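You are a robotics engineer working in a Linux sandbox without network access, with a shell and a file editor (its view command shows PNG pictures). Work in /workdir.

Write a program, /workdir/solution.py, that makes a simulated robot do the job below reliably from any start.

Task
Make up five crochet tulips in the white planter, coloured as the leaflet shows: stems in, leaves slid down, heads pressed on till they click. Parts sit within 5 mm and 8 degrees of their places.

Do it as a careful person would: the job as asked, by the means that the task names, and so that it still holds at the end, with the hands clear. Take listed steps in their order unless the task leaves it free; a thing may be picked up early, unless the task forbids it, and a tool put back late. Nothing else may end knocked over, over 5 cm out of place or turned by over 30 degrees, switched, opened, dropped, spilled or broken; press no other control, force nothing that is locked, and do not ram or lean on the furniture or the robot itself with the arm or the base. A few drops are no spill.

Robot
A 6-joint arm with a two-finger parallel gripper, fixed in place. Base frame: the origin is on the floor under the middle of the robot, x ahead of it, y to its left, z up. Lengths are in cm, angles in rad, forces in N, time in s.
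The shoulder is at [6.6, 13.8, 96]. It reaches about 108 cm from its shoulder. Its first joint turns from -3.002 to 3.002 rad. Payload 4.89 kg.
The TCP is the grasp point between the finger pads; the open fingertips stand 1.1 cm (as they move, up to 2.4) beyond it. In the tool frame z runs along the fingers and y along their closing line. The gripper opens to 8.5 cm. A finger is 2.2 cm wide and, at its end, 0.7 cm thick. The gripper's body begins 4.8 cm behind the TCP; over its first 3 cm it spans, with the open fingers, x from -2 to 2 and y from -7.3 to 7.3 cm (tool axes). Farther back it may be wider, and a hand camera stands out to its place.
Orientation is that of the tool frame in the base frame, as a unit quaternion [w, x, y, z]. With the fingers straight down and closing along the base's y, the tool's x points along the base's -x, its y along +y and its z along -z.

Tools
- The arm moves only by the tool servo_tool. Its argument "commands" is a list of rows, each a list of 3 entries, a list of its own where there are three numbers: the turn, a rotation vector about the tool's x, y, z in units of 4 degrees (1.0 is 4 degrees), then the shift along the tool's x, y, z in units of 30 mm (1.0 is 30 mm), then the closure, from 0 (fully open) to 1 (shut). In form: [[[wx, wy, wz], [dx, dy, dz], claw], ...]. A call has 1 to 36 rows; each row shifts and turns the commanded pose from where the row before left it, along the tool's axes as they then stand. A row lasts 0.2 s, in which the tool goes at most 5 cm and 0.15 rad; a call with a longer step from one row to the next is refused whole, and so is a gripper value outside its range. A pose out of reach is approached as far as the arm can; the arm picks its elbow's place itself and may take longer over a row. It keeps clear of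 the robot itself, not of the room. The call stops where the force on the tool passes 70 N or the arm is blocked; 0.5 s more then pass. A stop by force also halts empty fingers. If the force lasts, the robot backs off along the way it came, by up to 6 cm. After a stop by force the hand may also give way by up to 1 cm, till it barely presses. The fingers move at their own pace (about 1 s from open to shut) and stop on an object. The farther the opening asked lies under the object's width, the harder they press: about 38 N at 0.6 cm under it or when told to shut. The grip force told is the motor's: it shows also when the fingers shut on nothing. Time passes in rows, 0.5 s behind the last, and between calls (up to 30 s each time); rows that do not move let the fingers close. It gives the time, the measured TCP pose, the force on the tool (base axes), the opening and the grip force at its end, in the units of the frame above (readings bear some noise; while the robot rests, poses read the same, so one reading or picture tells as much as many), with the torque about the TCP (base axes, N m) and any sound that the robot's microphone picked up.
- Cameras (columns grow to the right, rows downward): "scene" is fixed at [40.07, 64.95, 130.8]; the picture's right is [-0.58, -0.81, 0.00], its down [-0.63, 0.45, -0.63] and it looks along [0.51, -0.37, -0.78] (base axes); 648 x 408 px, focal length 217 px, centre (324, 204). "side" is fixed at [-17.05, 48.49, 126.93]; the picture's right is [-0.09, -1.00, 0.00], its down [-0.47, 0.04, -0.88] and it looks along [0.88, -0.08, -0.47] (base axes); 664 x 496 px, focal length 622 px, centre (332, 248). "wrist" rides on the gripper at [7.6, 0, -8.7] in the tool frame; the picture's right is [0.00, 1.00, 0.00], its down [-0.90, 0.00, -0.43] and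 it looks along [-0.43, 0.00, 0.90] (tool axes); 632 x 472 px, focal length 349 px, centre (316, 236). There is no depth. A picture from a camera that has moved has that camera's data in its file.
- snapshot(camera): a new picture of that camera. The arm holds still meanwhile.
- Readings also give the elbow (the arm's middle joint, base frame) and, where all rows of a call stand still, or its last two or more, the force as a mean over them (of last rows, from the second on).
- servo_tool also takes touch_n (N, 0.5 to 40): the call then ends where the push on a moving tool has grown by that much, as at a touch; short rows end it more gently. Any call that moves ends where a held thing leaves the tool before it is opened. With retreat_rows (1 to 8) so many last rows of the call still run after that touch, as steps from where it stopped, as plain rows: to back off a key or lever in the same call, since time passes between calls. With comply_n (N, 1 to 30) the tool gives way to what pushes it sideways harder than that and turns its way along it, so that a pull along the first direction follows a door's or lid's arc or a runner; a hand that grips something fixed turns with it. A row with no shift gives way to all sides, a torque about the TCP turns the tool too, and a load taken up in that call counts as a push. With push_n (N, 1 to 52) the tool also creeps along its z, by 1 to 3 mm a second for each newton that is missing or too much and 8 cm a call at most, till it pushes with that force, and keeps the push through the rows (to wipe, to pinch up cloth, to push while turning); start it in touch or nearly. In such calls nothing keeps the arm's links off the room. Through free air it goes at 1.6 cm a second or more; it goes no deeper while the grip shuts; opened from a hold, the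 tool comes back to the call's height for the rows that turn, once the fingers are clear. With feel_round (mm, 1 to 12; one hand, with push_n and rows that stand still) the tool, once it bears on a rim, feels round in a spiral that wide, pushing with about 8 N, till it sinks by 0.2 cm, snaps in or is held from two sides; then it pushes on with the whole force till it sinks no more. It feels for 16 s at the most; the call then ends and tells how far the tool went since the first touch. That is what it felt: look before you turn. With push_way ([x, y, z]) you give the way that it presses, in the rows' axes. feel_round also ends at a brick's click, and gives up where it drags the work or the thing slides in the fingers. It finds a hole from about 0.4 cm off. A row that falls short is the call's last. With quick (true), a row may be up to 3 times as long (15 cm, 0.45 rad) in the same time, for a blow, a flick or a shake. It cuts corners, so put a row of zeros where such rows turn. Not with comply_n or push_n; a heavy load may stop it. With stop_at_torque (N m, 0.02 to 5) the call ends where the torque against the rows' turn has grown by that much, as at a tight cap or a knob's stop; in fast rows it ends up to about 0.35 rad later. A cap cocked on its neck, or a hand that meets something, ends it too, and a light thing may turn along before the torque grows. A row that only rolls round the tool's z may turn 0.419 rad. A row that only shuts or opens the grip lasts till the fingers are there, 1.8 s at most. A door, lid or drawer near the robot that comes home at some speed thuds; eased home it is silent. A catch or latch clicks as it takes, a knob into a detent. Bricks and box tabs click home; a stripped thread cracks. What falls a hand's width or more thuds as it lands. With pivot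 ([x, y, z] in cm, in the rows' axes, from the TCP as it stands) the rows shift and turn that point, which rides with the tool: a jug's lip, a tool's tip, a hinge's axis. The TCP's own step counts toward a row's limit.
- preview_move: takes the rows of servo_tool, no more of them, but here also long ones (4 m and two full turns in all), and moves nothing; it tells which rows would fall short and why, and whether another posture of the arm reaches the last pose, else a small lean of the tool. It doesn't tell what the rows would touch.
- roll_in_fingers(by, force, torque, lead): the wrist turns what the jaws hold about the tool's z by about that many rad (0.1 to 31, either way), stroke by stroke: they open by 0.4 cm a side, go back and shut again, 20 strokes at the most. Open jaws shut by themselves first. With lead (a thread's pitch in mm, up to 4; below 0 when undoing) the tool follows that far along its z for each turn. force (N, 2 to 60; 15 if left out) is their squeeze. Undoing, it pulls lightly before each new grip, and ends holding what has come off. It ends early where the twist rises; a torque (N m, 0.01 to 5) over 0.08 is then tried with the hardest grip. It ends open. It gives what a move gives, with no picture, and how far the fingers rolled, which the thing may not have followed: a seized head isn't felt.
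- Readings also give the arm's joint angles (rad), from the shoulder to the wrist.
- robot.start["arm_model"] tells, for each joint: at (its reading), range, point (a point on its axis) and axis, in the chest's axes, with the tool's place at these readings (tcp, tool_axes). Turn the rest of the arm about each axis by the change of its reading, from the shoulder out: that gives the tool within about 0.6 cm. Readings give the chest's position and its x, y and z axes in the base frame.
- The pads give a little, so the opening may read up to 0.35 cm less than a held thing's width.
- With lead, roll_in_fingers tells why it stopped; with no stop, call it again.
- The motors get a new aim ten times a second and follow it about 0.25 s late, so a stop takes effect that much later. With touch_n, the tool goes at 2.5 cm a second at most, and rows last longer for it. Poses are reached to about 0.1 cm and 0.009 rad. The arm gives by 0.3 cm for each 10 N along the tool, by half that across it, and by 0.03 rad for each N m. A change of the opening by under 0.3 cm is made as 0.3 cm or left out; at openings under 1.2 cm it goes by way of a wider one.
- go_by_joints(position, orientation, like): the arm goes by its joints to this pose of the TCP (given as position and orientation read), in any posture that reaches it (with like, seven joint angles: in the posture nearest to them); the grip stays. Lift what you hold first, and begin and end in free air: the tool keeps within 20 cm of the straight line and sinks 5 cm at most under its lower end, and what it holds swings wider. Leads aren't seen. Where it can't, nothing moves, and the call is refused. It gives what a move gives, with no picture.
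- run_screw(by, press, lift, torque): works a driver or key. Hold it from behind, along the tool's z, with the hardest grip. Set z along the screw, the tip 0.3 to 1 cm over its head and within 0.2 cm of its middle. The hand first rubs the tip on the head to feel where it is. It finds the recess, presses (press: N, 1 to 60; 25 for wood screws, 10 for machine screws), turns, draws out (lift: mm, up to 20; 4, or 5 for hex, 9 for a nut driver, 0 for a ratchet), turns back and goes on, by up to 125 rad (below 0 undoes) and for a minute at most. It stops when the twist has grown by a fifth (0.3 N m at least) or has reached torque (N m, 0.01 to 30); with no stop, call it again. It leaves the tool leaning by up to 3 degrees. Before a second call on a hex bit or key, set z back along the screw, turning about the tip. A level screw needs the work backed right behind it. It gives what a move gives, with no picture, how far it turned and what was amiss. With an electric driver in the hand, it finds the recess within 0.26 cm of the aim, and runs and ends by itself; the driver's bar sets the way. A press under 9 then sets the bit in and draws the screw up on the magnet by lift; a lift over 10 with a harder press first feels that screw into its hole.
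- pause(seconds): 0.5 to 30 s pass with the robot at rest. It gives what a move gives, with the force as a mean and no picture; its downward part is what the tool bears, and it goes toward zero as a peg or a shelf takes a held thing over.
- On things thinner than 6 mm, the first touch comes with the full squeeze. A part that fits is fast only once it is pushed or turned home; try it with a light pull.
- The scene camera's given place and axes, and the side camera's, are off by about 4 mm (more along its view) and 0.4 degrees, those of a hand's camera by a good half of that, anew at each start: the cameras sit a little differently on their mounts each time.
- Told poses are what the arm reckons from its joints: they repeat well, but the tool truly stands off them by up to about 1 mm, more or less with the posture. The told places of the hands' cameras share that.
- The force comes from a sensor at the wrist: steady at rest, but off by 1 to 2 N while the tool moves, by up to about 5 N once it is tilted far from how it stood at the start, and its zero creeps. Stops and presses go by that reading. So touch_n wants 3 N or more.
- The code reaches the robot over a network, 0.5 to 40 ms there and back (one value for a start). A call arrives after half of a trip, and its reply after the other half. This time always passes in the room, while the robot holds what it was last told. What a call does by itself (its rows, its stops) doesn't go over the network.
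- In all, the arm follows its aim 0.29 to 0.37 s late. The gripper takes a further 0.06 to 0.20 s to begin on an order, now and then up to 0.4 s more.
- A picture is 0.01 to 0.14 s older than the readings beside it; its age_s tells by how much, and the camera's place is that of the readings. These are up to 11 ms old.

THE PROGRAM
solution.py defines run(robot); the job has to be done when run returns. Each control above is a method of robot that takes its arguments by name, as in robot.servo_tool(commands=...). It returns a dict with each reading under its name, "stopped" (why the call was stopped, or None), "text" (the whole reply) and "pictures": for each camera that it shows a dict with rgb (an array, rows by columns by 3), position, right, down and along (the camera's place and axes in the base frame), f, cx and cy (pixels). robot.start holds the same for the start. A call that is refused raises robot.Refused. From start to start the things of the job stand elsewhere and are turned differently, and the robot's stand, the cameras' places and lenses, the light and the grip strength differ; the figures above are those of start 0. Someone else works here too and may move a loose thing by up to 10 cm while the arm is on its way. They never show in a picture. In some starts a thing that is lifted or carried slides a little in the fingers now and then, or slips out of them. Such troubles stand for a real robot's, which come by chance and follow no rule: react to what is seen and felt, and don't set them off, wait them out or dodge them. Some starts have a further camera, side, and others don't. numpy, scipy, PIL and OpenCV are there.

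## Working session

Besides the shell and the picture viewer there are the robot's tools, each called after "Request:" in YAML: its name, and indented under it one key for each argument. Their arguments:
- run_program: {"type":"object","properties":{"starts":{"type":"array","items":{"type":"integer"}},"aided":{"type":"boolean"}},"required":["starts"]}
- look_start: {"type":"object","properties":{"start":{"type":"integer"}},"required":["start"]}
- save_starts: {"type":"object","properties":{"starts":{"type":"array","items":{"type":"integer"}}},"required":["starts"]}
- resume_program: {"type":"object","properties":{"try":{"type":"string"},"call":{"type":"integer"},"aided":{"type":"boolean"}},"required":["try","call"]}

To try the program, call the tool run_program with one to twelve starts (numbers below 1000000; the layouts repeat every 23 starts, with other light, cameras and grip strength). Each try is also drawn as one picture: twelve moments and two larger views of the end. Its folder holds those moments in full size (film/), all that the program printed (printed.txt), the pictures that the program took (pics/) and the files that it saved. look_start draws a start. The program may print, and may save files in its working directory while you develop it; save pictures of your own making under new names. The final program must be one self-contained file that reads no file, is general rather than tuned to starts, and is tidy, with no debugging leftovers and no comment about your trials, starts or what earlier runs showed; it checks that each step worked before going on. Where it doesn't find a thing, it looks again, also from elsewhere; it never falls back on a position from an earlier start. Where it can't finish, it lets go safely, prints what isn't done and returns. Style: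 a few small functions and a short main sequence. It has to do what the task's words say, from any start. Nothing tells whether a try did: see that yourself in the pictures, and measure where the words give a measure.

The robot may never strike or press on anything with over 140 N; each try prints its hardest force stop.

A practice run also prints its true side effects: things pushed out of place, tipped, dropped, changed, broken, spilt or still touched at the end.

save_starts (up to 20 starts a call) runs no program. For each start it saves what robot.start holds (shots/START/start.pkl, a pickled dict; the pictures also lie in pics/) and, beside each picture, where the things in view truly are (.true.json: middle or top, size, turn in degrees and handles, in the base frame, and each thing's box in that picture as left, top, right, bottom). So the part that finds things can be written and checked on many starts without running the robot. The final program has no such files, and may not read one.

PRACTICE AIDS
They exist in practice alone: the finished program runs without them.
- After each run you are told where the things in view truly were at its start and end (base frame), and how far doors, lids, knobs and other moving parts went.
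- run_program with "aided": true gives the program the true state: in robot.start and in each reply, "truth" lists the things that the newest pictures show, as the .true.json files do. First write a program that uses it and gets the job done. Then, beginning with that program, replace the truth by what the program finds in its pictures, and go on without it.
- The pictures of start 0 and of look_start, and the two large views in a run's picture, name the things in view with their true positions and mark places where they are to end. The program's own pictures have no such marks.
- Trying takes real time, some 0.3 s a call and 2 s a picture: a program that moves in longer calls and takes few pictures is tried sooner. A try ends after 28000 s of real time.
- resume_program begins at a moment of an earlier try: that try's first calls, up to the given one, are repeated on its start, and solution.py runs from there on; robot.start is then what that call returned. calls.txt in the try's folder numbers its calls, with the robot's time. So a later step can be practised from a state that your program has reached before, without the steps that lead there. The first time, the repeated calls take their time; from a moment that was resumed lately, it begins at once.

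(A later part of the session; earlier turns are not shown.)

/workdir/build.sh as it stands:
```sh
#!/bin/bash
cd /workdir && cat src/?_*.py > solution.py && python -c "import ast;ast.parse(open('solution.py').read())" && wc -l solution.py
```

Request:
run_program:
  starts: [500,501,502,503,504,505,506,507,508,509,510,511]

```text
start 500: the program ran to its end; ended at 823 s after 459 calls; force stops 0; side effects: none; picture: runs/040_start500/film.png
truly, at the start (base frame, cm): white planter middle [60.1, -63.7, 76.7], turned -92.0 degrees; tulip stem middle [56.7, -33.7, 81.5], turned 157.0 degrees; leaf pair middle [68.3, -57.1, 78.1], turned -69.0 degrees; tulip stem middle [54.7, -38.5, 81.5], turned 157.0 degrees; leaf pair middle [46.3, -69.1, 79.5], turned -3.0 degrees; tulip stem middle [61.5, -35.7, 81.5], turned 157.0 degrees; leaf pair middle [46.0, -74.3, 79.5], turned -3.0 degrees; tulip stem middle [59.5, -40.5, 81.5], turned 157.0 degrees; leaf pair middle [48.8, -63.3, 79.5], turned 125.0 degrees; tulip stem middle [65.3, -40.1, 81.5], turned 157.0 degrees; leaf pair middle [55.3, -87.1, 78.1], turned -20.0 degrees; pink tulip head middle [56.1, -25.0, 75.8], turned -32.0 degrees; yellow tulip head middle [47.5, -54.6, 77.8], turned 180.0 degrees; red tulip head middle [46.8, -29.2, 75.8], turned 162.0 degrees; yellow tulip head middle [41.8, -54.3, 75.8], turned -126.0 degrees; pink tulip head middle [70.4, -49.7, 75.8], turned -12.0 degrees
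truly, at the end (base frame, cm): white planter middle [60.1, -63.7, 76.7], turned -92.0 degrees; tulip stem middle [60.3, -58.5, 82.7], turned 172.0 degrees; leaf pair middle [60.3, -58.4, 83.3], turned -3.0 degrees; tulip stem middle [60.5, -53.3, 82.7], turned -180.0 degrees; leaf pair middle [60.0, -68.9, 83.3], turned -3.0 degrees; tulip stem middle [60.2, -63.6, 82.7], turned 179.0 degrees; leaf pair middle [59.8, -74.1, 83.3], turned 1.0 degrees; tulip stem middle [59.9, -68.9, 82.7], turned 109.0 degrees; leaf pair middle [60.1, -63.6, 83.3], turned 177.0 degrees; tulip stem middle [59.8, -74.0, 82.7], turned 83.0 degrees; leaf pair middle [60.4, -53.3, 83.3], turned -2.0 degrees; pink tulip head middle [59.8, -74.0, 91.1], turned -168.0 degrees; yellow tulip head middle [59.9, -68.9, 91.1], turned 23.0 degrees; red tulip head middle [60.1, -63.6, 91.1], turned 171.0 degrees; yellow tulip head middle [60.3, -58.5, 91.1], turned 156.0 degrees; pink tulip head middle [60.5, -53.3, 91.1], turned 121.0 degrees
Looking again: the part has slipped out of the fingers

start 501: the program ran to its end; ended at 885 s after 449 calls; force stops 0; side effects: none; picture: runs/040_start501/film.png
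truly, at the start (base frame, cm): white planter middle [64.5, -60.5, 76.7], turned -90.0 degrees; tulip stem middle [61.4, -36.3, 81.5], turned 178.0 degrees; leaf pair middle [44.5, -63.3, 78.1], turned 65.0 degrees; tulip stem middle [61.2, -41.5, 81.5], turned 178.0 degrees; leaf pair middle [63.0, -80.7, 78.1], turned -162.0 degrees; tulip stem middle [66.6, -36.5, 81.5], turned 178.0 degrees; leaf pair middle [59.9, -77.8, 76.1], turned 81.0 degrees; tulip stem middle [66.4, -41.7, 81.5], turned 178.0 degrees; leaf pair middle [70.6, -59.7, 78.1], turned 90.0 degrees; tulip stem middle [71.7, -39.3, 81.5], turned 178.0 degrees; leaf pair middle [48.1, -80.7, 78.1], turned 30.0 degrees; pink tulip head middle [63.6, -26.9, 75.8], turned 165.0 degrees; yellow tulip head middle [52.5, -54.6, 77.8], turned -180.0 degrees; red tulip head middle [56.8, -41.6, 75.8], turned 10.0 degrees; yellow tulip head middle [54.5, -28.2, 75.8], turned 109.0 degrees; pink tulip head middle [46.5, -49.2, 75.8], turned 59.0 degrees
truly, at the end (base frame, cm): white planter middle [64.5, -60.5, 76.7], turned -90.0 degrees; tulip stem middle [64.6, -60.5, 82.7], turned -158.0 degrees; leaf pair middle [64.4, -70.9, 83.3], turned 0.0 degrees; tulip stem middle [64.5, -65.7, 82.7], turned 135.0 degrees; leaf pair middle [64.5, -65.7, 83.3], turned 180.0 degrees; tulip stem middle [64.5, -55.3, 82.7], turned 176.0 degrees; leaf pair middle [64.5, -50.1, 83.3], turned 1.0 degrees; tulip stem middle [64.6, -50.1, 82.7], turned -159.0 degrees; leaf pair middle [64.5, -55.3, 83.3], turned 180.0 degrees; tulip stem middle [64.5, -70.9, 82.7], turned 136.0 degrees; leaf pair middle [64.5, -60.5, 83.3], turned -1.0 degrees; pink tulip head middle [64.6, -50.1, 91.1], turned 145.0 degrees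; yellow tulip head middle [64.5, -65.7, 91.1], turned -16.0 degrees; red tulip head middle [64.6, -60.5, 91.1], turned 45.0 degrees; yellow tulip head middle [64.5, -55.3, 91.1], turned 131.0 degrees; pink tulip head middle [64.4, -70.9, 91.1], turned 93.0 degrees

start 502: the program ran to its end; ended at 830 s after 454 calls; force stops 0; side effects: none; picture: runs/040_start502/film.png
truly, at the start (base frame, cm): white planter middle [54.5, -64.2, 76.7], turned -90.0 degrees; tulip stem middle [55.0, -41.0, 81.5], turned 180.0 degrees; leaf pair middle [42.5, -67.4, 79.5], turned 0.0 degrees; tulip stem middle [55.0, -46.2, 81.5], turned 180.0 degrees; leaf pair middle [37.6, -74.1, 78.1], turned 95.0 degrees; tulip stem middle [60.2, -41.1, 81.5], turned 180.0 degrees; leaf pair middle [52.0, -84.1, 78.1], turned -149.0 degrees; tulip stem middle [60.2, -46.3, 81.5], turned 180.0 degrees; leaf pair middle [42.5, -83.0, 79.5], turned 0.0 degrees; tulip stem middle [65.4, -43.7, 81.5], turned 180.0 degrees; leaf pair middle [41.5, -91.6, 78.1], turned -9.0 degrees; pink tulip head middle [48.7, -60.5, 75.8], turned 10.0 degrees; yellow tulip head middle [36.5, -49.8, 75.8], turned 26.0 degrees; red tulip head middle [52.6, -34.0, 75.8], turned 89.0 degrees; yellow tulip head middle [44.4, -33.2, 75.8], turned 58.0 degrees; pink tulip head middle [65.7, -55.5, 75.8], turned 137.0 degrees
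truly, at the end (base frame, cm): white planter middle [54.5, -64.2, 76.7], turned -90.0 degrees; tulip stem middle [54.6, -59.0, 82.7], turned 179.0 degrees; leaf pair middle [54.5, -59.0, 83.3], turned 178.0 degrees; tulip stem middle [54.6, -53.8, 82.7], turned -145.0 degrees; leaf pair middle [54.5, -69.4, 83.3], turned 0.0 degrees; tulip stem middle [54.5, -69.3, 82.7], turned 180.0 degrees; leaf pair middle [54.6, -53.8, 83.3], turned 179.0 degrees; tulip stem middle [54.4, -64.1, 82.7], turned -158.0 degrees; leaf pair middle [54.4, -64.1, 83.3], turned -1.0 degrees; tulip stem middle [54.5, -74.6, 82.7], turned 96.0 degrees; leaf pair middle [54.5, -74.5, 83.3], turned -1.0 degrees; pink tulip head middle [54.4, -74.6, 91.1], turned -93.0 degrees; yellow tulip head middle [54.6, -59.0, 91.1], turned 139.0 degrees; red tulip head middle [54.3, -64.1, 91.1], turned 146.0 degrees; yellow tulip head middle [54.5, -69.3, 91.1], turned 95.0 degrees; pink tulip head middle [54.6, -53.8, 91.1], turned 121.0 degrees

start 503: the program ran to its end; ended at 1020 s after 544 calls; force stops 0; side effects: none; picture: runs/040_start503/film.png
truly, at the start (base frame, cm): white planter middle [69.3, -60.3, 76.7], turned -88.0 degrees; tulip stem middle [64.5, -35.2, 81.5], turned 176.0 degrees; leaf pair middle [61.0, -65.8, 78.1], turned -88.0 degrees; tulip stem middle [64.1, -40.4, 81.5], turned 176.0 degrees; leaf pair middle [50.7, -70.1, 78.1], turned -90.0 degrees; tulip stem middle [69.6, -35.6, 81.5], turned 176.0 degrees; leaf pair middle [70.2, -81.1, 78.1], turned 133.0 degrees; tulip stem middle [69.2, -40.8, 81.5], turned 176.0 degrees; leaf pair middle [59.1, -75.8, 79.5], turned 15.0 degrees; tulip stem middle [74.6, -38.6, 81.5],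 turned 176.0 degrees; leaf pair middle [55.0, -87.5, 78.1], turned -120.0 degrees; pink tulip head middle [68.1, -26.0, 75.8], turned 124.0 degrees; yellow tulip head middle [51.4, -30.2, 75.8], turned -93.0 degrees; red tulip head middle [52.3, -54.5, 75.8], turned -153.0 degrees; yellow tulip head middle [63.4, -56.4, 75.7], turned 4.0 degrees; pink tulip head middle [79.9, -54.2, 75.8], turned -160.0 degrees
truly, at the end (base frame, cm): white planter middle [69.3, -60.2, 76.7], turned -88.0 degrees; tulip stem middle [69.3, -60.2, 82.7], turned 130.0 degrees; leaf pair middle [69.1, -55.0, 83.3], turned 1.0 degrees; tulip stem middle [69.4, -65.4, 82.7], turned 130.0 degrees; leaf pair middle [69.7, -70.7, 83.3], turned -3.0 degrees; tulip stem middle [69.2, -55.0, 82.7], turned 177.0 degrees; leaf pair middle [69.5, -65.4, 83.3], turned -175.0 degrees; tulip stem middle [69.0, -49.8, 82.7], turned -160.0 degrees; leaf pair middle [69.2, -60.2, 83.3], turned 1.0 degrees; tulip stem middle [69.6, -70.6, 82.7], turned 79.0 degrees; leaf pair middle [69.0, -49.9, 83.3], turned -1.0 degrees; pink tulip head middle [69.6, -70.6, 91.1], turned -174.0 degrees; yellow tulip head middle [69.4, -65.4, 91.1], turned -157.0 degrees; red tulip head middle [69.3, -60.2, 91.1], turned 103.0 degrees; yellow tulip head middle [69.2, -55.0, 91.1], turned 64.0 degrees; pink tulip head middle [69.0, -49.8, 91.1], turned 139.0 degrees
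Looking again: there is no clear way

start 504: the program ran to its end; ended at 17 s after 6 calls; force stops 0; side effects: none; picture: runs/040_start504/film.png
truly, at the start (base frame, cm): white planter middle [22.8, -71.3, 76.7], turned -134.0 degrees; tulip stem middle [39.0, -54.3, 81.5], turned 144.0 degrees; leaf pair middle [35.3, -73.6, 78.1], turned 31.0 degrees; tulip stem middle [35.9, -58.5, 81.5], turned 144.0 degrees; leaf pair middle [23.4, -84.6, 78.1], turned -134.0 degrees; tulip stem middle [43.2, -57.4, 81.5], turned 144.0 degrees; leaf pair middle [7.8, -85.9, 78.1], turned 44.0 degrees; tulip stem middle [40.1, -61.6, 81.5], turned 144.0 degrees; leaf pair middle [-0.3, -74.4, 78.1], turned -6.0 degrees; tulip stem middle [45.9, -62.5, 81.5], turned 144.0 degrees; leaf pair middle [-8.5, -80.8, 78.1], turned 73.0 degrees; pink tulip head middle [14.9, -58.9, 75.8], turned -175.0 degrees; yellow tulip head middle [32.5, -81.6, 75.8], turned -83.0 degrees; red tulip head middle [47.1, -49.1, 75.8], turned -116.0 degrees; yellow tulip head middle [43.0, -44.0, 75.8], turned 94.0 degrees; pink tulip head middle [27.5, -43.7, 75.8], turned -77.0 degrees
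truly, at the end (base frame, cm): white planter middle [22.8, -71.3, 76.7], turned -134.0 degrees; tulip stem middle [39.0, -54.3, 81.5], turned 144.0 degrees; leaf pair middle [35.3, -73.6, 78.1], turned 31.0 degrees; tulip stem middle [35.9, -58.5, 81.5], turned 144.0 degrees; leaf pair middle [23.4, -84.6, 78.1], turned -134.0 degrees; tulip stem middle [43.2, -57.4, 81.5], turned 144.0 degrees; leaf pair middle [7.8, -85.9, 78.1], turned 44.0 degrees; tulip stem middle [40.1, -61.6, 81.5], turned 144.0 degrees; leaf pair middle [-0.3, -74.4, 78.1], turned -6.0 degrees; tulip stem middle [45.9, -62.5, 81.5], turned 144.0 degrees; leaf pair middle [-8.5, -80.8, 78.1], turned 73.0 degrees; pink tulip head middle [14.9, -58.9, 75.8], turned -175.0 degrees; yellow tulip head middle [32.5, -81.6, 75.8], turned -83.0 degrees; red tulip head middle [47.1, -49.1, 75.8], turned -116.0 degrees; yellow tulip head middle [43.0, -44.0, 75.8], turned 94.0 degrees; pink tulip head middle [27.5, -43.7, 75.8], turned -77.0 degrees
Nothing is done: the arm was held up

start 505: the program ran to its end; ended at 1331 s after 647 calls; force stops 0; side effects: none; picture: runs/040_start505/film.png
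truly, at the start (base frame, cm): white planter middle [69.5, -60.5, 76.7], turned -90.0 degrees; tulip stem middle [65.8, -35.9, 81.5], turned -180.0 degrees; leaf pair middle [59.9, -87.3, 78.1], turned 171.0 degrees; tulip stem middle [65.8, -41.1, 81.5], turned -180.0 degrees; leaf pair middle [63.2, -58.1, 78.1], turned -88.0 degrees; tulip stem middle [71.0, -35.9, 81.5], turned -180.0 degrees; leaf pair middle [69.2, -83.6, 78.1], turned -162.0 degrees; tulip stem middle [71.0, -41.1, 81.5], turned 180.0 degrees; leaf pair middle [50.4, -77.4, 75.2], turned -82.0 degrees; tulip stem middle [76.2, -38.5, 81.5], turned -180.0 degrees; leaf pair middle [57.5, -83.2, 79.5], turned 0.0 degrees; pink tulip head middle [66.0, -25.8, 75.8], turned 22.0 degrees; yellow tulip head middle [50.7, -51.9, 75.8], turned 130.0 degrees; red tulip head middle [76.2, -29.3, 75.8], turned 124.0 degrees; yellow tulip head middle [77.2, -57.0, 75.8], turned -80.0 degrees; pink tulip head middle [78.8, -49.1, 75.8], turned 11.0 degrees
truly, at the end (base frame, cm): white planter middle [69.5, -60.5, 76.7], turned -90.0 degrees; tulip stem middle [69.6, -50.1, 82.7], turned -158.0 degrees; leaf pair middle [69.5, -55.3, 83.3], turned 177.0 degrees; tulip stem middle [69.6, -70.9, 82.7], turned 146.0 degrees; leaf pair middle [69.5, -70.9, 83.3], turned 179.0 degrees; tulip stem middle [69.6, -65.7, 82.7], turned 106.0 degrees; leaf pair middle [69.5, -65.6, 83.3], turned -1.0 degrees; tulip stem middle [69.6, -55.3, 82.7], turned -160.0 degrees; leaf pair middle [69.5, -50.0, 83.3], turned 0.0 degrees; tulip stem middle [69.5, -60.6, 82.7], turned 105.0 degrees; leaf pair middle [69.6, -60.5, 83.3], turned -179.0 degrees; pink tulip head middle [69.6, -70.9, 91.1], turned 86.0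 degrees; yellow tulip head middle [69.5, -55.3, 91.1], turned -8.0 degrees; red tulip head middle [69.5, -60.6, 91.1], turned -12.0 degrees; yellow tulip head middle [69.6, -65.6, 91.1], turned 64.0 degrees; pink tulip head middle [69.6, -50.1, 91.1], turned 122.0 degrees
Looking again: the part has slipped out of the fingers
Looking again: something is in the way of the stem
Looking again: a head is not where it was

start 506: the program ran to its end; ended at 747 s after 411 calls; force stops 0; side effects: none; picture: runs/040_start506/film.png
truly, at the start (base frame, cm): white planter middle [67.2, 45.3, 76.7], turned -45.0 degrees; tulip stem middle [47.3, 61.4, 81.5], turned -135.0 degrees; leaf pair middle [72.3, 49.5, 78.1], turned -50.0 degrees; tulip stem middle [51.0, 57.7, 81.5], turned -135.0 degrees; leaf pair middle [60.0, 32.1, 79.5], turned -178.0 degrees; tulip stem middle [51.0, 65.1, 81.5], turned -135.0 degrees; leaf pair middle [80.9, 33.8, 78.1], turned -128.0 degrees; tulip stem middle [54.7, 61.4, 81.5], turned -135.0 degrees; leaf pair middle [83.4, 26.9, 78.1], turned -31.0 degrees; tulip stem middle [56.6, 66.9, 81.5], turned -135.0 degrees; leaf pair middle [80.8, 21.7, 78.1], turned 131.0 degrees; pink tulip head middle [36.7, 60.5, 75.8], turned 78.0 degrees; yellow tulip head middle [55.9, 48.1, 75.8], turned 13.0 degrees; red tulip head middle [45.3, 68.7, 75.8], turned 129.0 degrees; yellow tulip head middle [37.8, 49.9, 75.8], turned -100.0 degrees; pink tulip head middle [43.6, 43.1, 75.8], turned 62.0 degrees
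truly, at the end (base frame, cm): white planter middle [67.2, 45.3, 76.7], turned -45.0 degrees; tulip stem middle [63.6, 48.9, 82.7], turned -151.0 degrees; leaf pair middle [59.9, 52.7, 83.3], turned -138.0 degrees; tulip stem middle [59.8, 52.7, 82.7], turned -145.0 degrees; leaf pair middle [74.5, 37.8, 83.3], turned -134.0 degrees; tulip stem middle [67.2, 45.3, 82.7], turned -151.0 degrees; leaf pair middle [63.6, 49.0, 83.3], turned -134.0 degrees; tulip stem middle [70.8, 41.6, 82.7], turned -149.0 degrees; leaf pair middle [70.8, 41.6, 83.3], turned -135.0 degrees; tulip stem middle [74.5, 37.8, 82.7], turned -163.0 degrees; leaf pair middle [67.2, 45.2, 83.3], turned -134.0 degrees; pink tulip head middle [59.7, 52.6, 91.1], turned -174.0 degrees; yellow tulip head middle [70.8, 41.6, 91.1], turned 175.0 degrees; red tulip head middle [67.2, 45.3, 91.1], turned -133.0 degrees; yellow tulip head middle [63.6, 48.9, 91.1], turned 146.0 degrees; pink tulip head middle [74.5, 37.8, 91.1], turned -57.0 degrees

start 507: the program ran to its end; ended at 912 s after 489 calls; force stops 0; side effects: none; picture: runs/040_start507/film.png
truly, at the start (base frame, cm): white planter middle [69.5, -60.5, 76.7], turned -90.0 degrees; tulip stem middle [65.6, -32.8, 81.5], turned 177.0 degrees; leaf pair middle [55.4, -62.2, 79.5], turned 2.0 degrees; tulip stem middle [65.3, -38.0, 81.5], turned 177.0 degrees; leaf pair middle [61.9, -71.0, 76.1], turned -51.0 degrees; tulip stem middle [70.8, -33.1, 81.5], turned 177.0 degrees; leaf pair middle [57.8, -84.1, 79.5], turned -74.0 degrees; tulip stem middle [70.5, -38.3, 81.5], turned 177.0 degrees; leaf pair middle [51.0, -83.3, 78.1], turned 140.0 degrees; tulip stem middle [75.8, -36.0, 81.5], turned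 177.0 degrees; leaf pair middle [67.3, -83.4, 78.1], turned 56.0 degrees; pink tulip head middle [53.3, -26.8, 75.8], turned 163.0 degrees; yellow tulip head middle [62.6, -25.2, 75.8], turned 115.0 degrees; red tulip head middle [77.3, -58.1, 75.8], turned 7.0 degrees; yellow tulip head middle [56.6, -47.1, 77.2], turned 154.0 degrees; pink tulip head middle [51.4, -35.5, 75.8], turned 126.0 degrees
truly, at the end (base frame, cm): white planter middle [69.5, -60.5, 76.7], turned -90.0 degrees; tulip stem middle [69.5, -65.6, 82.7], turned 105.0 degrees; leaf pair middle [69.5, -65.7, 83.3], turned -2.0 degrees; tulip stem middle [69.6, -60.5, 82.7], turned 165.0 degrees; leaf pair middle [69.6, -50.1, 83.3], turned 1.0 degrees; tulip stem middle [69.5, -55.3, 82.7], turned 170.0 degrees; leaf pair middle [69.5, -55.4, 83.3], turned -2.0 degrees; tulip stem middle [69.6, -50.1, 82.7], turned -159.0 degrees; leaf pair middle [69.5, -60.6, 83.3], turned 178.0 degrees; tulip stem middle [69.5, -70.9, 82.7], turned -64.0 degrees; leaf pair middle [69.5, -70.9, 83.3], turned 1.0 degrees; pink tulip head middle [69.4, -70.9, 91.1], turned -165.0 degrees; yellow tulip head middle [69.5, -65.6, 91.1], turned -165.0 degrees; red tulip head middle [69.6, -60.6, 91.1], turned 152.0 degrees; yellow tulip head middle [69.5, -55.3, 91.1], turned 129.0 degrees; pink tulip head middle [69.6, -50.1, 91.1], turned 122.0 degrees

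start 508: the program ran to its end; ended at 894 s after 457 calls; force stops 0; side effects: none; picture: runs/040_start508/film.png
truly, at the start (base frame, cm): white planter middle [49.5, -70.5, 76.7], turned -90.0 degrees; tulip stem middle [48.6, -46.2, 81.5], turned 178.0 degrees; leaf pair middle [34.6, -97.8, 78.1], turned 72.0 degrees; tulip stem middle [48.5, -51.4, 81.5], turned 178.0 degrees; leaf pair middle [57.5, -67.7, 78.1], turned 71.0 degrees; tulip stem middle [53.8, -46.3, 81.5], turned 178.0 degrees; leaf pair middle [37.4, -84.8, 79.5], turned 3.0 degrees; tulip stem middle [53.7, -51.5, 81.5], turned 178.0 degrees; leaf pair middle [41.8, -75.5, 78.1], turned 107.0 degrees; tulip stem middle [59.0, -49.1, 81.5], turned 178.0 degrees; leaf pair middle [51.7, -88.0, 78.1], turned -1.0 degrees; pink tulip head middle [31.1, -48.0, 75.8], turned 138.0 degrees; yellow tulip head middle [38.3, -61.9, 77.2], turned 11.0 degrees; red tulip head middle [34.7, -37.4, 75.8], turned -153.0 degrees; yellow tulip head middle [31.8, -56.6, 75.9], turned 178.0 degrees; pink tulip head middle [43.3, -39.8, 75.8], turned -21.0 degrees
truly, at the end (base frame, cm): white planter middle [49.5, -70.5, 76.7], turned -90.0 degrees; tulip stem middle [49.6, -65.3, 82.7], turned 104.0 degrees; leaf pair middle [49.5, -70.6, 83.3], turned -179.0 degrees; tulip stem middle [49.5, -60.1, 82.7], turned -146.0 degrees; leaf pair middle [49.5, -60.1, 83.3], turned -179.0 degrees; tulip stem middle [49.5, -75.7, 82.7], turned 118.0 degrees; leaf pair middle [49.4, -80.9, 83.3], turned -1.0 degrees; tulip stem middle [49.5, -80.8, 82.7], turned 105.0 degrees; leaf pair middle [49.5, -65.4, 83.3], turned -179.0 degrees; tulip stem middle [49.6, -70.5, 82.7],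 turned 141.0 degrees; leaf pair middle [49.5, -75.8, 83.3], turned -1.0 degrees; pink tulip head middle [49.5, -80.9, 91.1], turned -173.0 degrees; yellow tulip head middle [49.5, -75.7, 91.1], turned 92.0 degrees; red tulip head middle [49.6, -70.5, 91.1], turned 140.0 degrees; yellow tulip head middle [49.6, -65.3, 91.1], turned 148.0 degrees; pink tulip head middle [49.5, -60.1, 91.1], turned 6.0 degrees
Looking again: the fingers missed the head

start 509: the program ran to its end; ended at 842 s after 453 calls; force stops 0; side effects: none; picture: runs/040_start509/film.png
truly, at the start (base frame, cm): white planter middle [58.9, -62.8, 76.7], turned -90.0 degrees; tulip stem middle [57.6, -35.6, 81.5], turned 174.0 degrees; leaf pair middle [44.9, -62.7, 79.5], turned 13.0 degrees; tulip stem middle [57.0, -40.8, 81.5], turned 174.0 degrees; leaf pair middle [45.5, -72.5, 79.5], turned -143.0 degrees; tulip stem middle [62.8, -36.2, 81.5], turned 174.0 degrees; leaf pair middle [58.9, -82.8, 78.1], turned 98.0 degrees; tulip stem middle [62.2, -41.4, 81.5], turned 174.0 degrees; leaf pair middle [46.7, -80.6, 79.5], turned 76.0 degrees; tulip stem middle [67.6, -39.3, 81.5], turned 174.0 degrees; leaf pair middle [50.8, -86.7, 78.1], turned -164.0 degrees; pink tulip head middle [47.2, -36.5, 77.1], turned -90.0 degrees; yellow tulip head middle [47.2, -27.8, 75.8], turned 59.0 degrees; red tulip head middle [52.7, -27.9, 75.8], turned 94.0 degrees; yellow tulip head middle [67.8, -57.3, 75.8], turned 125.0 degrees; pink tulip head middle [42.4, -49.6, 75.8], turned 135.0 degrees
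truly, at the end (base frame, cm): white planter middle [58.9, -62.8, 76.7], turned -90.0 degrees; tulip stem middle [58.9, -62.8, 82.7], turned -164.0 degrees; leaf pair middle [58.9, -52.4, 83.3], turned -1.0 degrees; tulip stem middle [58.9, -73.2, 82.7], turned 131.0 degrees; leaf pair middle [58.8, -67.9, 83.3], turned 179.0 degrees; tulip stem middle [58.9, -57.6, 82.7], turned 175.0 degrees; leaf pair middle [58.9, -73.1, 83.3], turned 3.0 degrees; tulip stem middle [58.9, -52.4, 82.7], turned -165.0 degrees; leaf pair middle [59.0, -62.8, 83.3], turned -179.0 degrees; tulip stem middle [58.8, -68.0, 82.7], turned -165.0 degrees; leaf pair middle [59.0, -57.7, 83.3], turned 179.0 degrees; pink tulip head middle [58.9, -73.2, 91.1], turned -178.0 degrees; yellow tulip head middle [58.8, -68.0, 91.1], turned -163.0 degrees; red tulip head middle [58.9, -62.8, 91.1], turned 157.0 degrees; yellow tulip head middle [58.9, -57.6, 91.1], turned 146.0 degrees; pink tulip head middle [58.8, -52.4, 91.1], turned 104.0 degrees

start 510: the program ran to its end; ended at 831 s after 441 calls; force stops 0; side effects: none; picture: runs/040_start510/film.png
truly, at the start (base frame, cm): white planter middle [74.0, 39.2, 76.7], turned -42.0 degrees; tulip stem middle [55.0, 55.4, 81.5], turned -139.0 degrees; leaf pair middle [70.9, 28.5, 79.5], turned 19.0 degrees; tulip stem middle [58.4, 51.5, 81.5], turned -139.0 degrees; leaf pair middle [88.5, 27.6, 78.1], turned 59.0 degrees; tulip stem middle [58.9, 58.8, 81.5], turned -139.0 degrees; leaf pair middle [85.3, 12.9, 78.1], turned -135.0 degrees; tulip stem middle [62.3, 54.9, 81.5], turned -139.0 degrees; leaf pair middle [81.2, 15.3, 79.5], turned -139.0 degrees; tulip stem middle [64.5, 60.3, 81.5],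 turned -139.0 degrees; leaf pair middle [81.1, 4.3, 78.1], turned -85.0 degrees; pink tulip head middle [51.3, 37.1, 75.8], turned 139.0 degrees; yellow tulip head middle [75.9, 48.8, 75.8], turned -55.0 degrees; red tulip head middle [39.2, 53.7, 75.8], turned -159.0 degrees; yellow tulip head middle [48.0, 50.4, 77.1], turned -154.0 degrees; pink tulip head middle [52.1, 63.8, 75.8], turned -33.0 degrees
truly, at the end (base frame, cm): white planter middle [74.0, 39.2, 76.7], turned -42.0 degrees; tulip stem middle [70.2, 42.7, 82.7], turned -147.0 degrees; leaf pair middle [81.8, 32.2, 83.3], turned 47.0 degrees; tulip stem middle [66.3, 46.1, 82.7], turned -143.0 degrees; leaf pair middle [74.0, 39.2, 83.3], turned 48.0 degrees; tulip stem middle [77.9, 35.7, 82.7], turned -150.0 degrees; leaf pair middle [70.1, 42.7, 83.3], turned 49.0 degrees; tulip stem middle [74.0, 39.2, 82.7], turned -150.0 degrees; leaf pair middle [78.0, 35.7, 83.3], turned -131.0 degrees; tulip stem middle [81.7, 32.2, 82.7], turned -173.0 degrees; leaf pair middle [66.2, 46.1, 83.3], turned -132.0 degrees; pink tulip head middle [81.8, 32.2, 91.1], turned -89.0 degrees; yellow tulip head middle [78.0, 35.7, 91.1], turned -53.0 degrees; red tulip head middle [74.0, 39.2, 91.1], turned -138.0 degrees; yellow tulip head middle [70.2, 42.7, 91.1], turned 149.0 degrees; pink tulip head middle [66.3, 46.1, 91.1], turned -160.0 degrees

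start 511: the program ran to its end; ended at 1014 s after 504 calls; force stops 0; side effects: none; picture: runs/040_start511/film.png
truly, at the start (base frame, cm): white planter middle [63.9, -70.2, 76.7], turned -66.0 degrees; tulip stem middle [59.4, -46.5, 81.5], turned -176.0 degrees; leaf pair middle [47.6, -75.0, 79.5], turned -8.0 degrees; tulip stem middle [59.8, -51.6, 81.5], turned -176.0 degrees; leaf pair middle [40.3, -78.5, 76.0], turned 171.0 degrees; tulip stem middle [64.6, -46.1, 81.5], turned -176.0 degrees; leaf pair middle [47.0, -88.2, 79.5], turned -9.0 degrees; tulip stem middle [65.0, -51.3, 81.5], turned -176.0 degrees; leaf pair middle [42.1, -97.0, 79.5], turned -28.0 degrees; tulip stem middle [70.0, -48.3, 81.5], turned -176.0 degrees; leaf pair middle [58.2, -91.9, 78.1], turned 120.0 degrees; pink tulip head middle [57.1, -35.1, 75.8], turned -171.0 degrees; yellow tulip head middle [48.3, -32.8, 75.8], turned 126.0 degrees; red tulip head middle [43.1, -33.8, 75.8], turned 17.0 degrees; yellow tulip head middle [42.9, -51.1, 75.8], turned -134.0 degrees; pink tulip head middle [42.8, -59.5, 75.8], turned -34.0 degrees
truly, at the end (base frame, cm): white planter middle [63.8, -70.2, 76.7], turned -66.0 degrees; tulip stem middle [65.9, -75.0, 82.7], turned 132.0 degrees; leaf pair middle [59.6, -60.7, 83.3], turned 24.0 degrees; tulip stem middle [68.0, -79.7, 82.7], turned 63.0 degrees; leaf pair middle [63.8, -70.2, 83.3], turned -156.0 degrees; tulip stem middle [63.9, -70.2, 82.7], turned 122.0 degrees; leaf pair middle [68.0, -79.8, 83.3], turned -156.0 degrees; tulip stem middle [59.7, -60.7, 82.7], turned 158.0 degrees; leaf pair middle [65.8, -75.0, 83.3], turned 23.0 degrees; tulip stem middle [61.7, -65.4,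 82.7], turned -137.0 degrees; leaf pair middle [61.8, -65.4, 83.3], turned -161.0 degrees; pink tulip head middle [59.6, -60.7, 91.1], turned 135.0 degrees; yellow tulip head middle [65.9, -75.0, 91.1], turned 44.0 degrees; red tulip head middle [63.9, -70.2, 91.1], turned 151.0 degrees; yellow tulip head middle [61.7, -65.4, 91.1], turned 147.0 degrees; pink tulip head middle [68.0, -79.7, 91.1], turned 111.0 degrees
Looking again: the part has slipped out of the fingers
Looking again: the leaf has not stayed where it was put
```

```bash
cd /workdir && ls runs/040_start504 runs/040_start504/pics; cut -c1-700 runs/040_start504/calls.txt; sed -n 95,247p src/a_geo.py
```

```text
runs/040_start504:
calls.txt
film
film.png
pics
printed.txt
solution.py

runs/040_start504/pics:
000_scene.json
000_scene.png
000_side.json
000_side.png
000_wrist.json
000_wrist.png
004_wrist.json
004_wrist.png
007_wrist.json
007_wrist.png
1 6.3 s servo_tool
2 10.0 s servo_tool
3 10.0 s snapshot
4 13.1 s servo_tool
5 13.1 s snapshot
6 16.8 s servo_tool
def unlike(A, B):
    """How far apart two poses are, counting their turn as the shift that it makes 10 cm away."""
    return np.linalg.norm(carry(A, 10 * np.eye(3)) - carry(B, 10 * np.eye(3)), axis=-1).max(-1)


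def blend(A, B, fractions):
    """Poses on the straight way from A to B."""
    s = np.asarray(fractions, float)[:, None]
    return shift(s * (place(B) - place(A))) @ A @ turn(s * rotvec(inverse(A) @ B))


def grid(*ranges):
    return np.stack(np.meshgrid(*ranges, indexing="ij"), -1)


# ---------------------------------------------------------------- the arm and the hand

UPPER_ARM, FOREARM, SIDE_STEP, WRIST_LINK, TOOL_LENGTH = 42.5, 39.2, 13.4, 10.0, 24.2
JOINT_LOW = np.array([-2.9, -1.5, 0.22, -1.05, 0.45, -2.99])
JOINT_HIGH = np.array([2.9, 1.85, 2.72, 4.65, 2.69, 2.99])
MAST = np.array([-13.7, -15.6])
FULL_GAP, SHUT = 8.5, 0.025
CAMERA = frame(np.array([7.58, 0.0, -8.72]), [-0.4303, 0, 0.9027], [-0.9027, 0, -0.4303])


class Arm:
    """Kinematics of the arm in its elbow-up posture."""

    def __init__(self, start):
        self.shoulder = np.add(start["chest position"], start["arm_model"]["point"][0])
        self.barred = []

    def links(self, q):
        """Elbow, end of the forearm, the two wrist centres and the tool's pose."""
        out = heading(q[..., 0])
        side = np.cross(Z, out)
        lift, bend, pitch, yaw, roll = (q[..., k, None] for k in range(1, 6))
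        tip = lift + bend - pitch
        link = out * np.cos(tip) - Z * np.sin(tip)
        z = (-Z * np.cos(tip) - out * np.sin(tip)) * np.sin(yaw) + side * np.cos(yaw)
        x = -link * np.cos(roll) - np.cross(z, link) * np.sin(roll)
        elbow = self.shoulder + UPPER_ARM * (out * np.sin(lift) + Z * np.cos(lift))
        fore = elbow + FOREARM * (out * np.sin(lift + bend) + Z * np.cos(lift + bend))
        inner = fore + SIDE_STEP * side
        outer = inner + WRIST_LINK * link
        return elbow, fore, inner, outer, frame(outer + TOOL_LENGTH * z, z, np.cross(z, x))

    def pose(self, q):
        return self.links(q)[-1]

    def joints(self, T):
        """Joint angles for tool poses; not a number where they are out of reach."""
        x, z = axis(T, 0), axis(T)
        w = place(T) - TOOL_LENGTH * z - self.shoulder
        with np.errstate(invalid="ignore"):
            pan = np.arctan2(w[..., 1], w[..., 0]) - np.arcsin(SIDE_STEP / np.hypot(w[..., 0], w[..., 1]))
            out = heading(pan)
            side = np.cross(Z, out)
            link = unit(np.cross(z, side))
            w = w - WRIST_LINK * link
            far, up = np.sum(w * out, -1), w[..., 2]
            bend = np.arccos((far ** 2 + up ** 2 - UPPER_ARM ** 2 - FOREARM ** 2) / (2 * UPPER_ARM * FOREARM))
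        lift = np.arctan2(far, up) - np.arctan2(FOREARM * np.sin(bend), UPPER_ARM + FOREARM * np.cos(bend))
        pitch = lift + bend - np.arctan2(-link[..., 2], np.sum(link * out, -1))
        roll = np.arctan2(-np.sum(x * np.cross(z, link), -1), -np.sum(x * link, -1))
        return np.stack([pan, lift, bend, pitch, between(z, side), roll], -1)

    def slack(self, q):
        """How far the arm is from its joints' ends, its mast, itself and postures that failed (below 0: beyond)."""
        elbow, fore, _, _, T = self.links(q)
        forearm = elbow[..., None, :] + np.linspace(0, 1.05, 8)[:, None] * (fore - elbow)[..., None, :]
        around = forearm - self.shoulder
        mast = np.linalg.norm(around[..., :2] - MAST, axis=-1) - 9.7 - 0.35 * np.maximum(around[..., 2] - 42, 0)
        palm = carry(T, np.array([[0, 0, 0], [5, 0, -10]]))
        hand = np.linalg.norm(palm[..., None, :] - forearm[..., None, :, :], axis=-1) - 13
        limits = [q - JOINT_LOW, JOINT_HIGH - q, mast / 30, hand.min(-1) / 30]
        limits += [np.linalg.norm((q - bad)[..., :5], axis=-1, keepdims=True) - 0.25 for bad in self.barred]
        return np.nan_to_num(np.concatenate(limits, -1).min(-1), nan=-1.0)

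    def balls(self, q):
        """Centres and radii of balls that fill the forearm and the wrist, with room to spare."""
        elbow, fore, inner, outer, T = self.links(q)
        s = np.linspace(0, 1, 4)[:, None]
        ends = ((fore + 0.45 * (elbow - fore), fore), (fore + 0.2 * (fore - inner), inner),
                (inner + 0.3 * (inner - outer), outer), (outer - 3 * axis(T), outer + 7 * axis(T)))
        centres = np.concatenate([a[..., None, :] + s * (b - a)[..., None, :] for a, b in ends], -2)
        return centres, np.repeat([7.0, 7.0, 6.8, 5.6], 4)


def knuckle(gap):
    """Where the finger's inner link meets the finger: y and z in the tool's frame."""
    y = gap / 2 + 0.75
    return np.array([0, y, -7.75 + np.sqrt(5.73 ** 2 - (y - 1.3) ** 2)])


def solid(T, half, radius=0.0):
    """A box with rounded edges; with no width it is a rod, with no size a ball."""
    return T, np.asarray(half, float), radius


def bar(a, b, width, radius):
    a, b = np.asarray(a, float), np.asarray(b, float)
    T = frame((a + b) / 2, b - a, np.cross(b - a, X + 1e-3 * Y))
    return solid(T, [width, 0, np.linalg.norm(b - a) / 2], radius)


def hand_solids(gap):
    """The gripper and its camera in the tool's frame; the first ten solids are the fingers."""
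    k = knuckle(gap)
    swing = np.arcsin((k[1] - 1.3) / 5.73)
    outer = k + [0, 2.0, -0.6]
    driver = np.array([0, 3.06, -8.35]) + 3.2 * np.array([0, np.sin(swing + 1.03), np.cos(swing + 1.03)])
    finger = [solid(shift([0, gap / 2 + 0.35, k[2] + 2.57]), [0.8, 0.05, 1.58], 0.3),
              solid(shift([0, gap / 2 + 0.98, k[2] + 2.1]), [0.5, 0.02, 1.45], 0.3),
              bar(k, outer, 0.75, 0.6), bar(k, [0, 1.3, -7.75], 1.35, 0.6), bar(outer, driver, 0.85, 0.65)]
    body = [solid(shift([0, 0, -6.0]), [0.5, 1.0, 0], 1.1), solid(shift([0, 0, -8.6]), [0, 2.3, 0], 2.2),
            solid(shift([0, 0, -12.2]), [1.7, 1.7, 0], 2.0), solid(shift([0, 0, -15.5]), [0, 0, 1.0], 3.9),
            solid(shift([-4.45, 0, -10.35]), [0.3, 0.5, 0.9], 1.1),
            solid(CAMERA @ shift([0, 0, -1.2]), [0.5, 0.5, 0.3], 1.15), bar([7, 0, -10.9], [3.7, 0, -12.3], 0, 1.0)]
    return finger + [(turn(np.pi * Z) @ T, h, r) for T, h, r in finger] + body


def balls_of(solids):
    """Centres and radii of balls that fill these solids."""
    centres, radii = [], []
    for T, half, radius in solids:
        counts = [1 if h < 0.1 else int(np.ceil(2 * h / (1.7 * radius))) + 1 for h in half]
        points = grid(*(np.linspace(-h, h, n) * (n > 1) for h, n in zip(half, counts))).reshape(-1, 3)
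        centres.append(carry(T, points))
        radii.append(np.full(len(points), radius + max(h * (n == 1) for h, n in zip(half, counts))))
    return np.concatenate(centres), np.concatenate(radii)


def corners(T, half, radius):
    return carry(T, grid([-1, 1], [-1, 1], [-1, 1]).reshape(-1, 3) * (half + radius))


def distance(points, body):
    """Signed distance of points from a solid."""
    T, half, radius = body
    d = np.abs((points - place(T)) @ T[:3, :3]) - half
    return np.linalg.norm(np.maximum(d, 0), axis=-1) + np.minimum(d.max(-1), 0) - radius


def blocks_sight(eye, points, body):
    """Whether a solid's box lies between the eye and each point."""
    T, half, radius = body
    start, way = (eye - place(T)) @ T[:3, :3], (points - eye) @ T[:3, :3]
    way = np.where(np.abs(way) < 1e-9, 1e-9, way)
    a, b = (-half - radius - start) / way, (half + radius - start) / way
    enter, leave = np.minimum(a, b).max(-1), np.maximum(a, b).min(-1)
    return (enter < leave) & (enter < 1) & (enter > 0)
```

View /workdir/runs/040_start504/film.png

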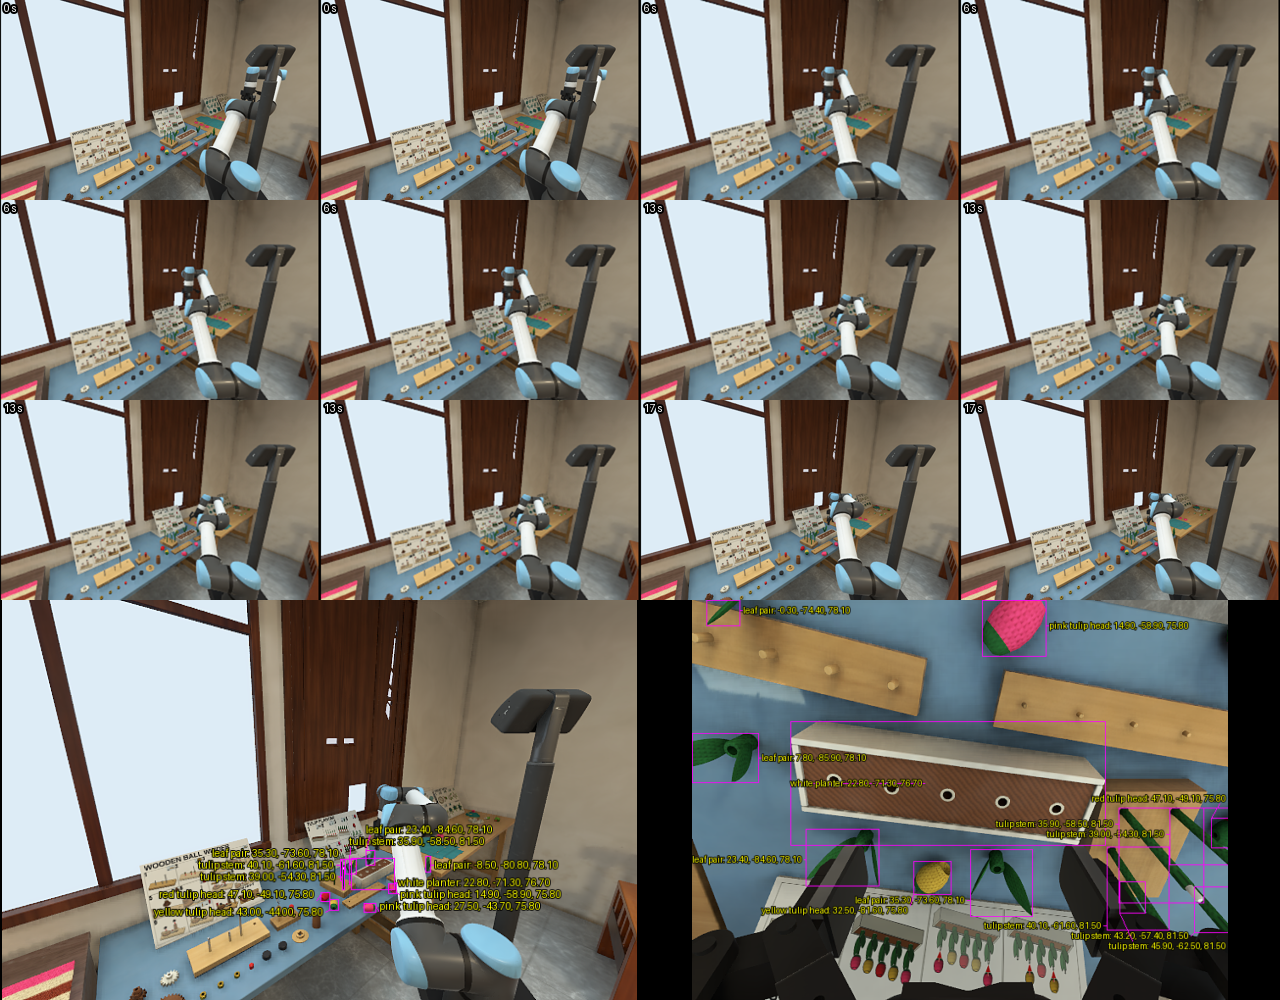

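```bash
cd /workdir && cp solution.py final_v4.py && ./build.sh && cat src/z_dev.py
```

```text
1947 solution.py
import collections, pickle as _pk, time as _tm
_LOG=[]; _DUMPS=[]
np.set_printoptions(precision=2,suppress=True,linewidth=200)
import builtins as _b
def note(*a):
    with open('notes.txt','a') as f: _b.print(*a,file=f)
def print(*a): _b.print(*a,flush=True); note('PRINT',*a)
def keep(picture,hand):
    _LOG.append(({k:v for k,v in picture.items() if k!='rgb'},{k:v for k,v in hand.reading.items() if k not in('pictures','text')},hand.load and (hand.load.shape.name,hand.load.shape.colour,hand.load.pose)))
    _pk.dump(dict(log=_LOG,mount=hand.lens.mount,cast=hand.lens.cast,dumps=_DUMPS),open('log.pkl','wb'))
def dump(bench,views):
    _DUMPS.append((len(_LOG),len(views),[(t.shape.name,t.shape.colour,t.pose.copy()) for t in bench.things]))
    note("STUDY pic",len(_LOG),len(bench.things),"things; weakest",np.sort([t.share for t in bench.things if t.shape not in STANDING])[:3])
```

Request:
run_program:
  starts: [504]

```text
start 504: the program ran to its end; ended at 17 s after 6 calls; force stops 0; side effects: none; picture: runs/041_start504/film.png
truly, at the start (base frame, cm): white planter middle [22.8, -71.3, 76.7], turned -134.0 degrees; tulip stem middle [39.0, -54.3, 81.5], turned 144.0 degrees; leaf pair middle [35.3, -73.6, 78.1], turned 31.0 degrees; tulip stem middle [35.9, -58.5, 81.5], turned 144.0 degrees; leaf pair middle [23.4, -84.6, 78.1], turned -134.0 degrees; tulip stem middle [43.2, -57.4, 81.5], turned 144.0 degrees; leaf pair middle [7.8, -85.9, 78.1], turned 44.0 degrees; tulip stem middle [40.1, -61.6, 81.5], turned 144.0 degrees; leaf pair middle [-0.3, -74.4, 78.1], turned -6.0 degrees; tulip stem middle [45.9,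 -62.5, 81.5], turned 144.0 degrees; leaf pair middle [-8.5, -80.8, 78.1], turned 73.0 degrees; pink tulip head middle [14.9, -58.9, 75.8], turned -175.0 degrees; yellow tulip head middle [32.5, -81.6, 75.8], turned -83.0 degrees; red tulip head middle [47.1, -49.1, 75.8], turned -116.0 degrees; yellow tulip head middle [43.0, -44.0, 75.8], turned 94.0 degrees; pink tulip head middle [27.5, -43.7, 75.8], turned -77.0 degrees
truly, at the end (base frame, cm): white planter middle [22.8, -71.3, 76.7], turned -134.0 degrees; tulip stem middle [39.0, -54.3, 81.5], turned 144.0 degrees; leaf pair middle [35.3, -73.6, 78.1], turned 31.0 degrees; tulip stem middle [35.9, -58.5, 81.5], turned 144.0 degrees; leaf pair middle [23.4, -84.6, 78.1], turned -134.0 degrees; tulip stem middle [43.2, -57.4, 81.5], turned 144.0 degrees; leaf pair middle [7.8, -85.9, 78.1], turned 44.0 degrees; tulip stem middle [40.1, -61.6, 81.5], turned 144.0 degrees; leaf pair middle [-0.3, -74.4, 78.1], turned -6.0 degrees; tulip stem middle [45.9, -62.5, 81.5], turned 144.0 degrees; leaf pair middle [-8.5, -80.8, 78.1], turned 73.0 degrees; pink tulip head middle [14.9, -58.9, 75.8], turned -175.0 degrees; yellow tulip head middle [32.5, -81.6, 75.8], turned -83.0 degrees; red tulip head middle [47.1, -49.1, 75.8], turned -116.0 degrees; yellow tulip head middle [43.0, -44.0, 75.8], turned 94.0 degrees; pink tulip head middle [27.5, -43.7, 75.8], turned -77.0 degrees
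Nothing is done: the arm was held up
```

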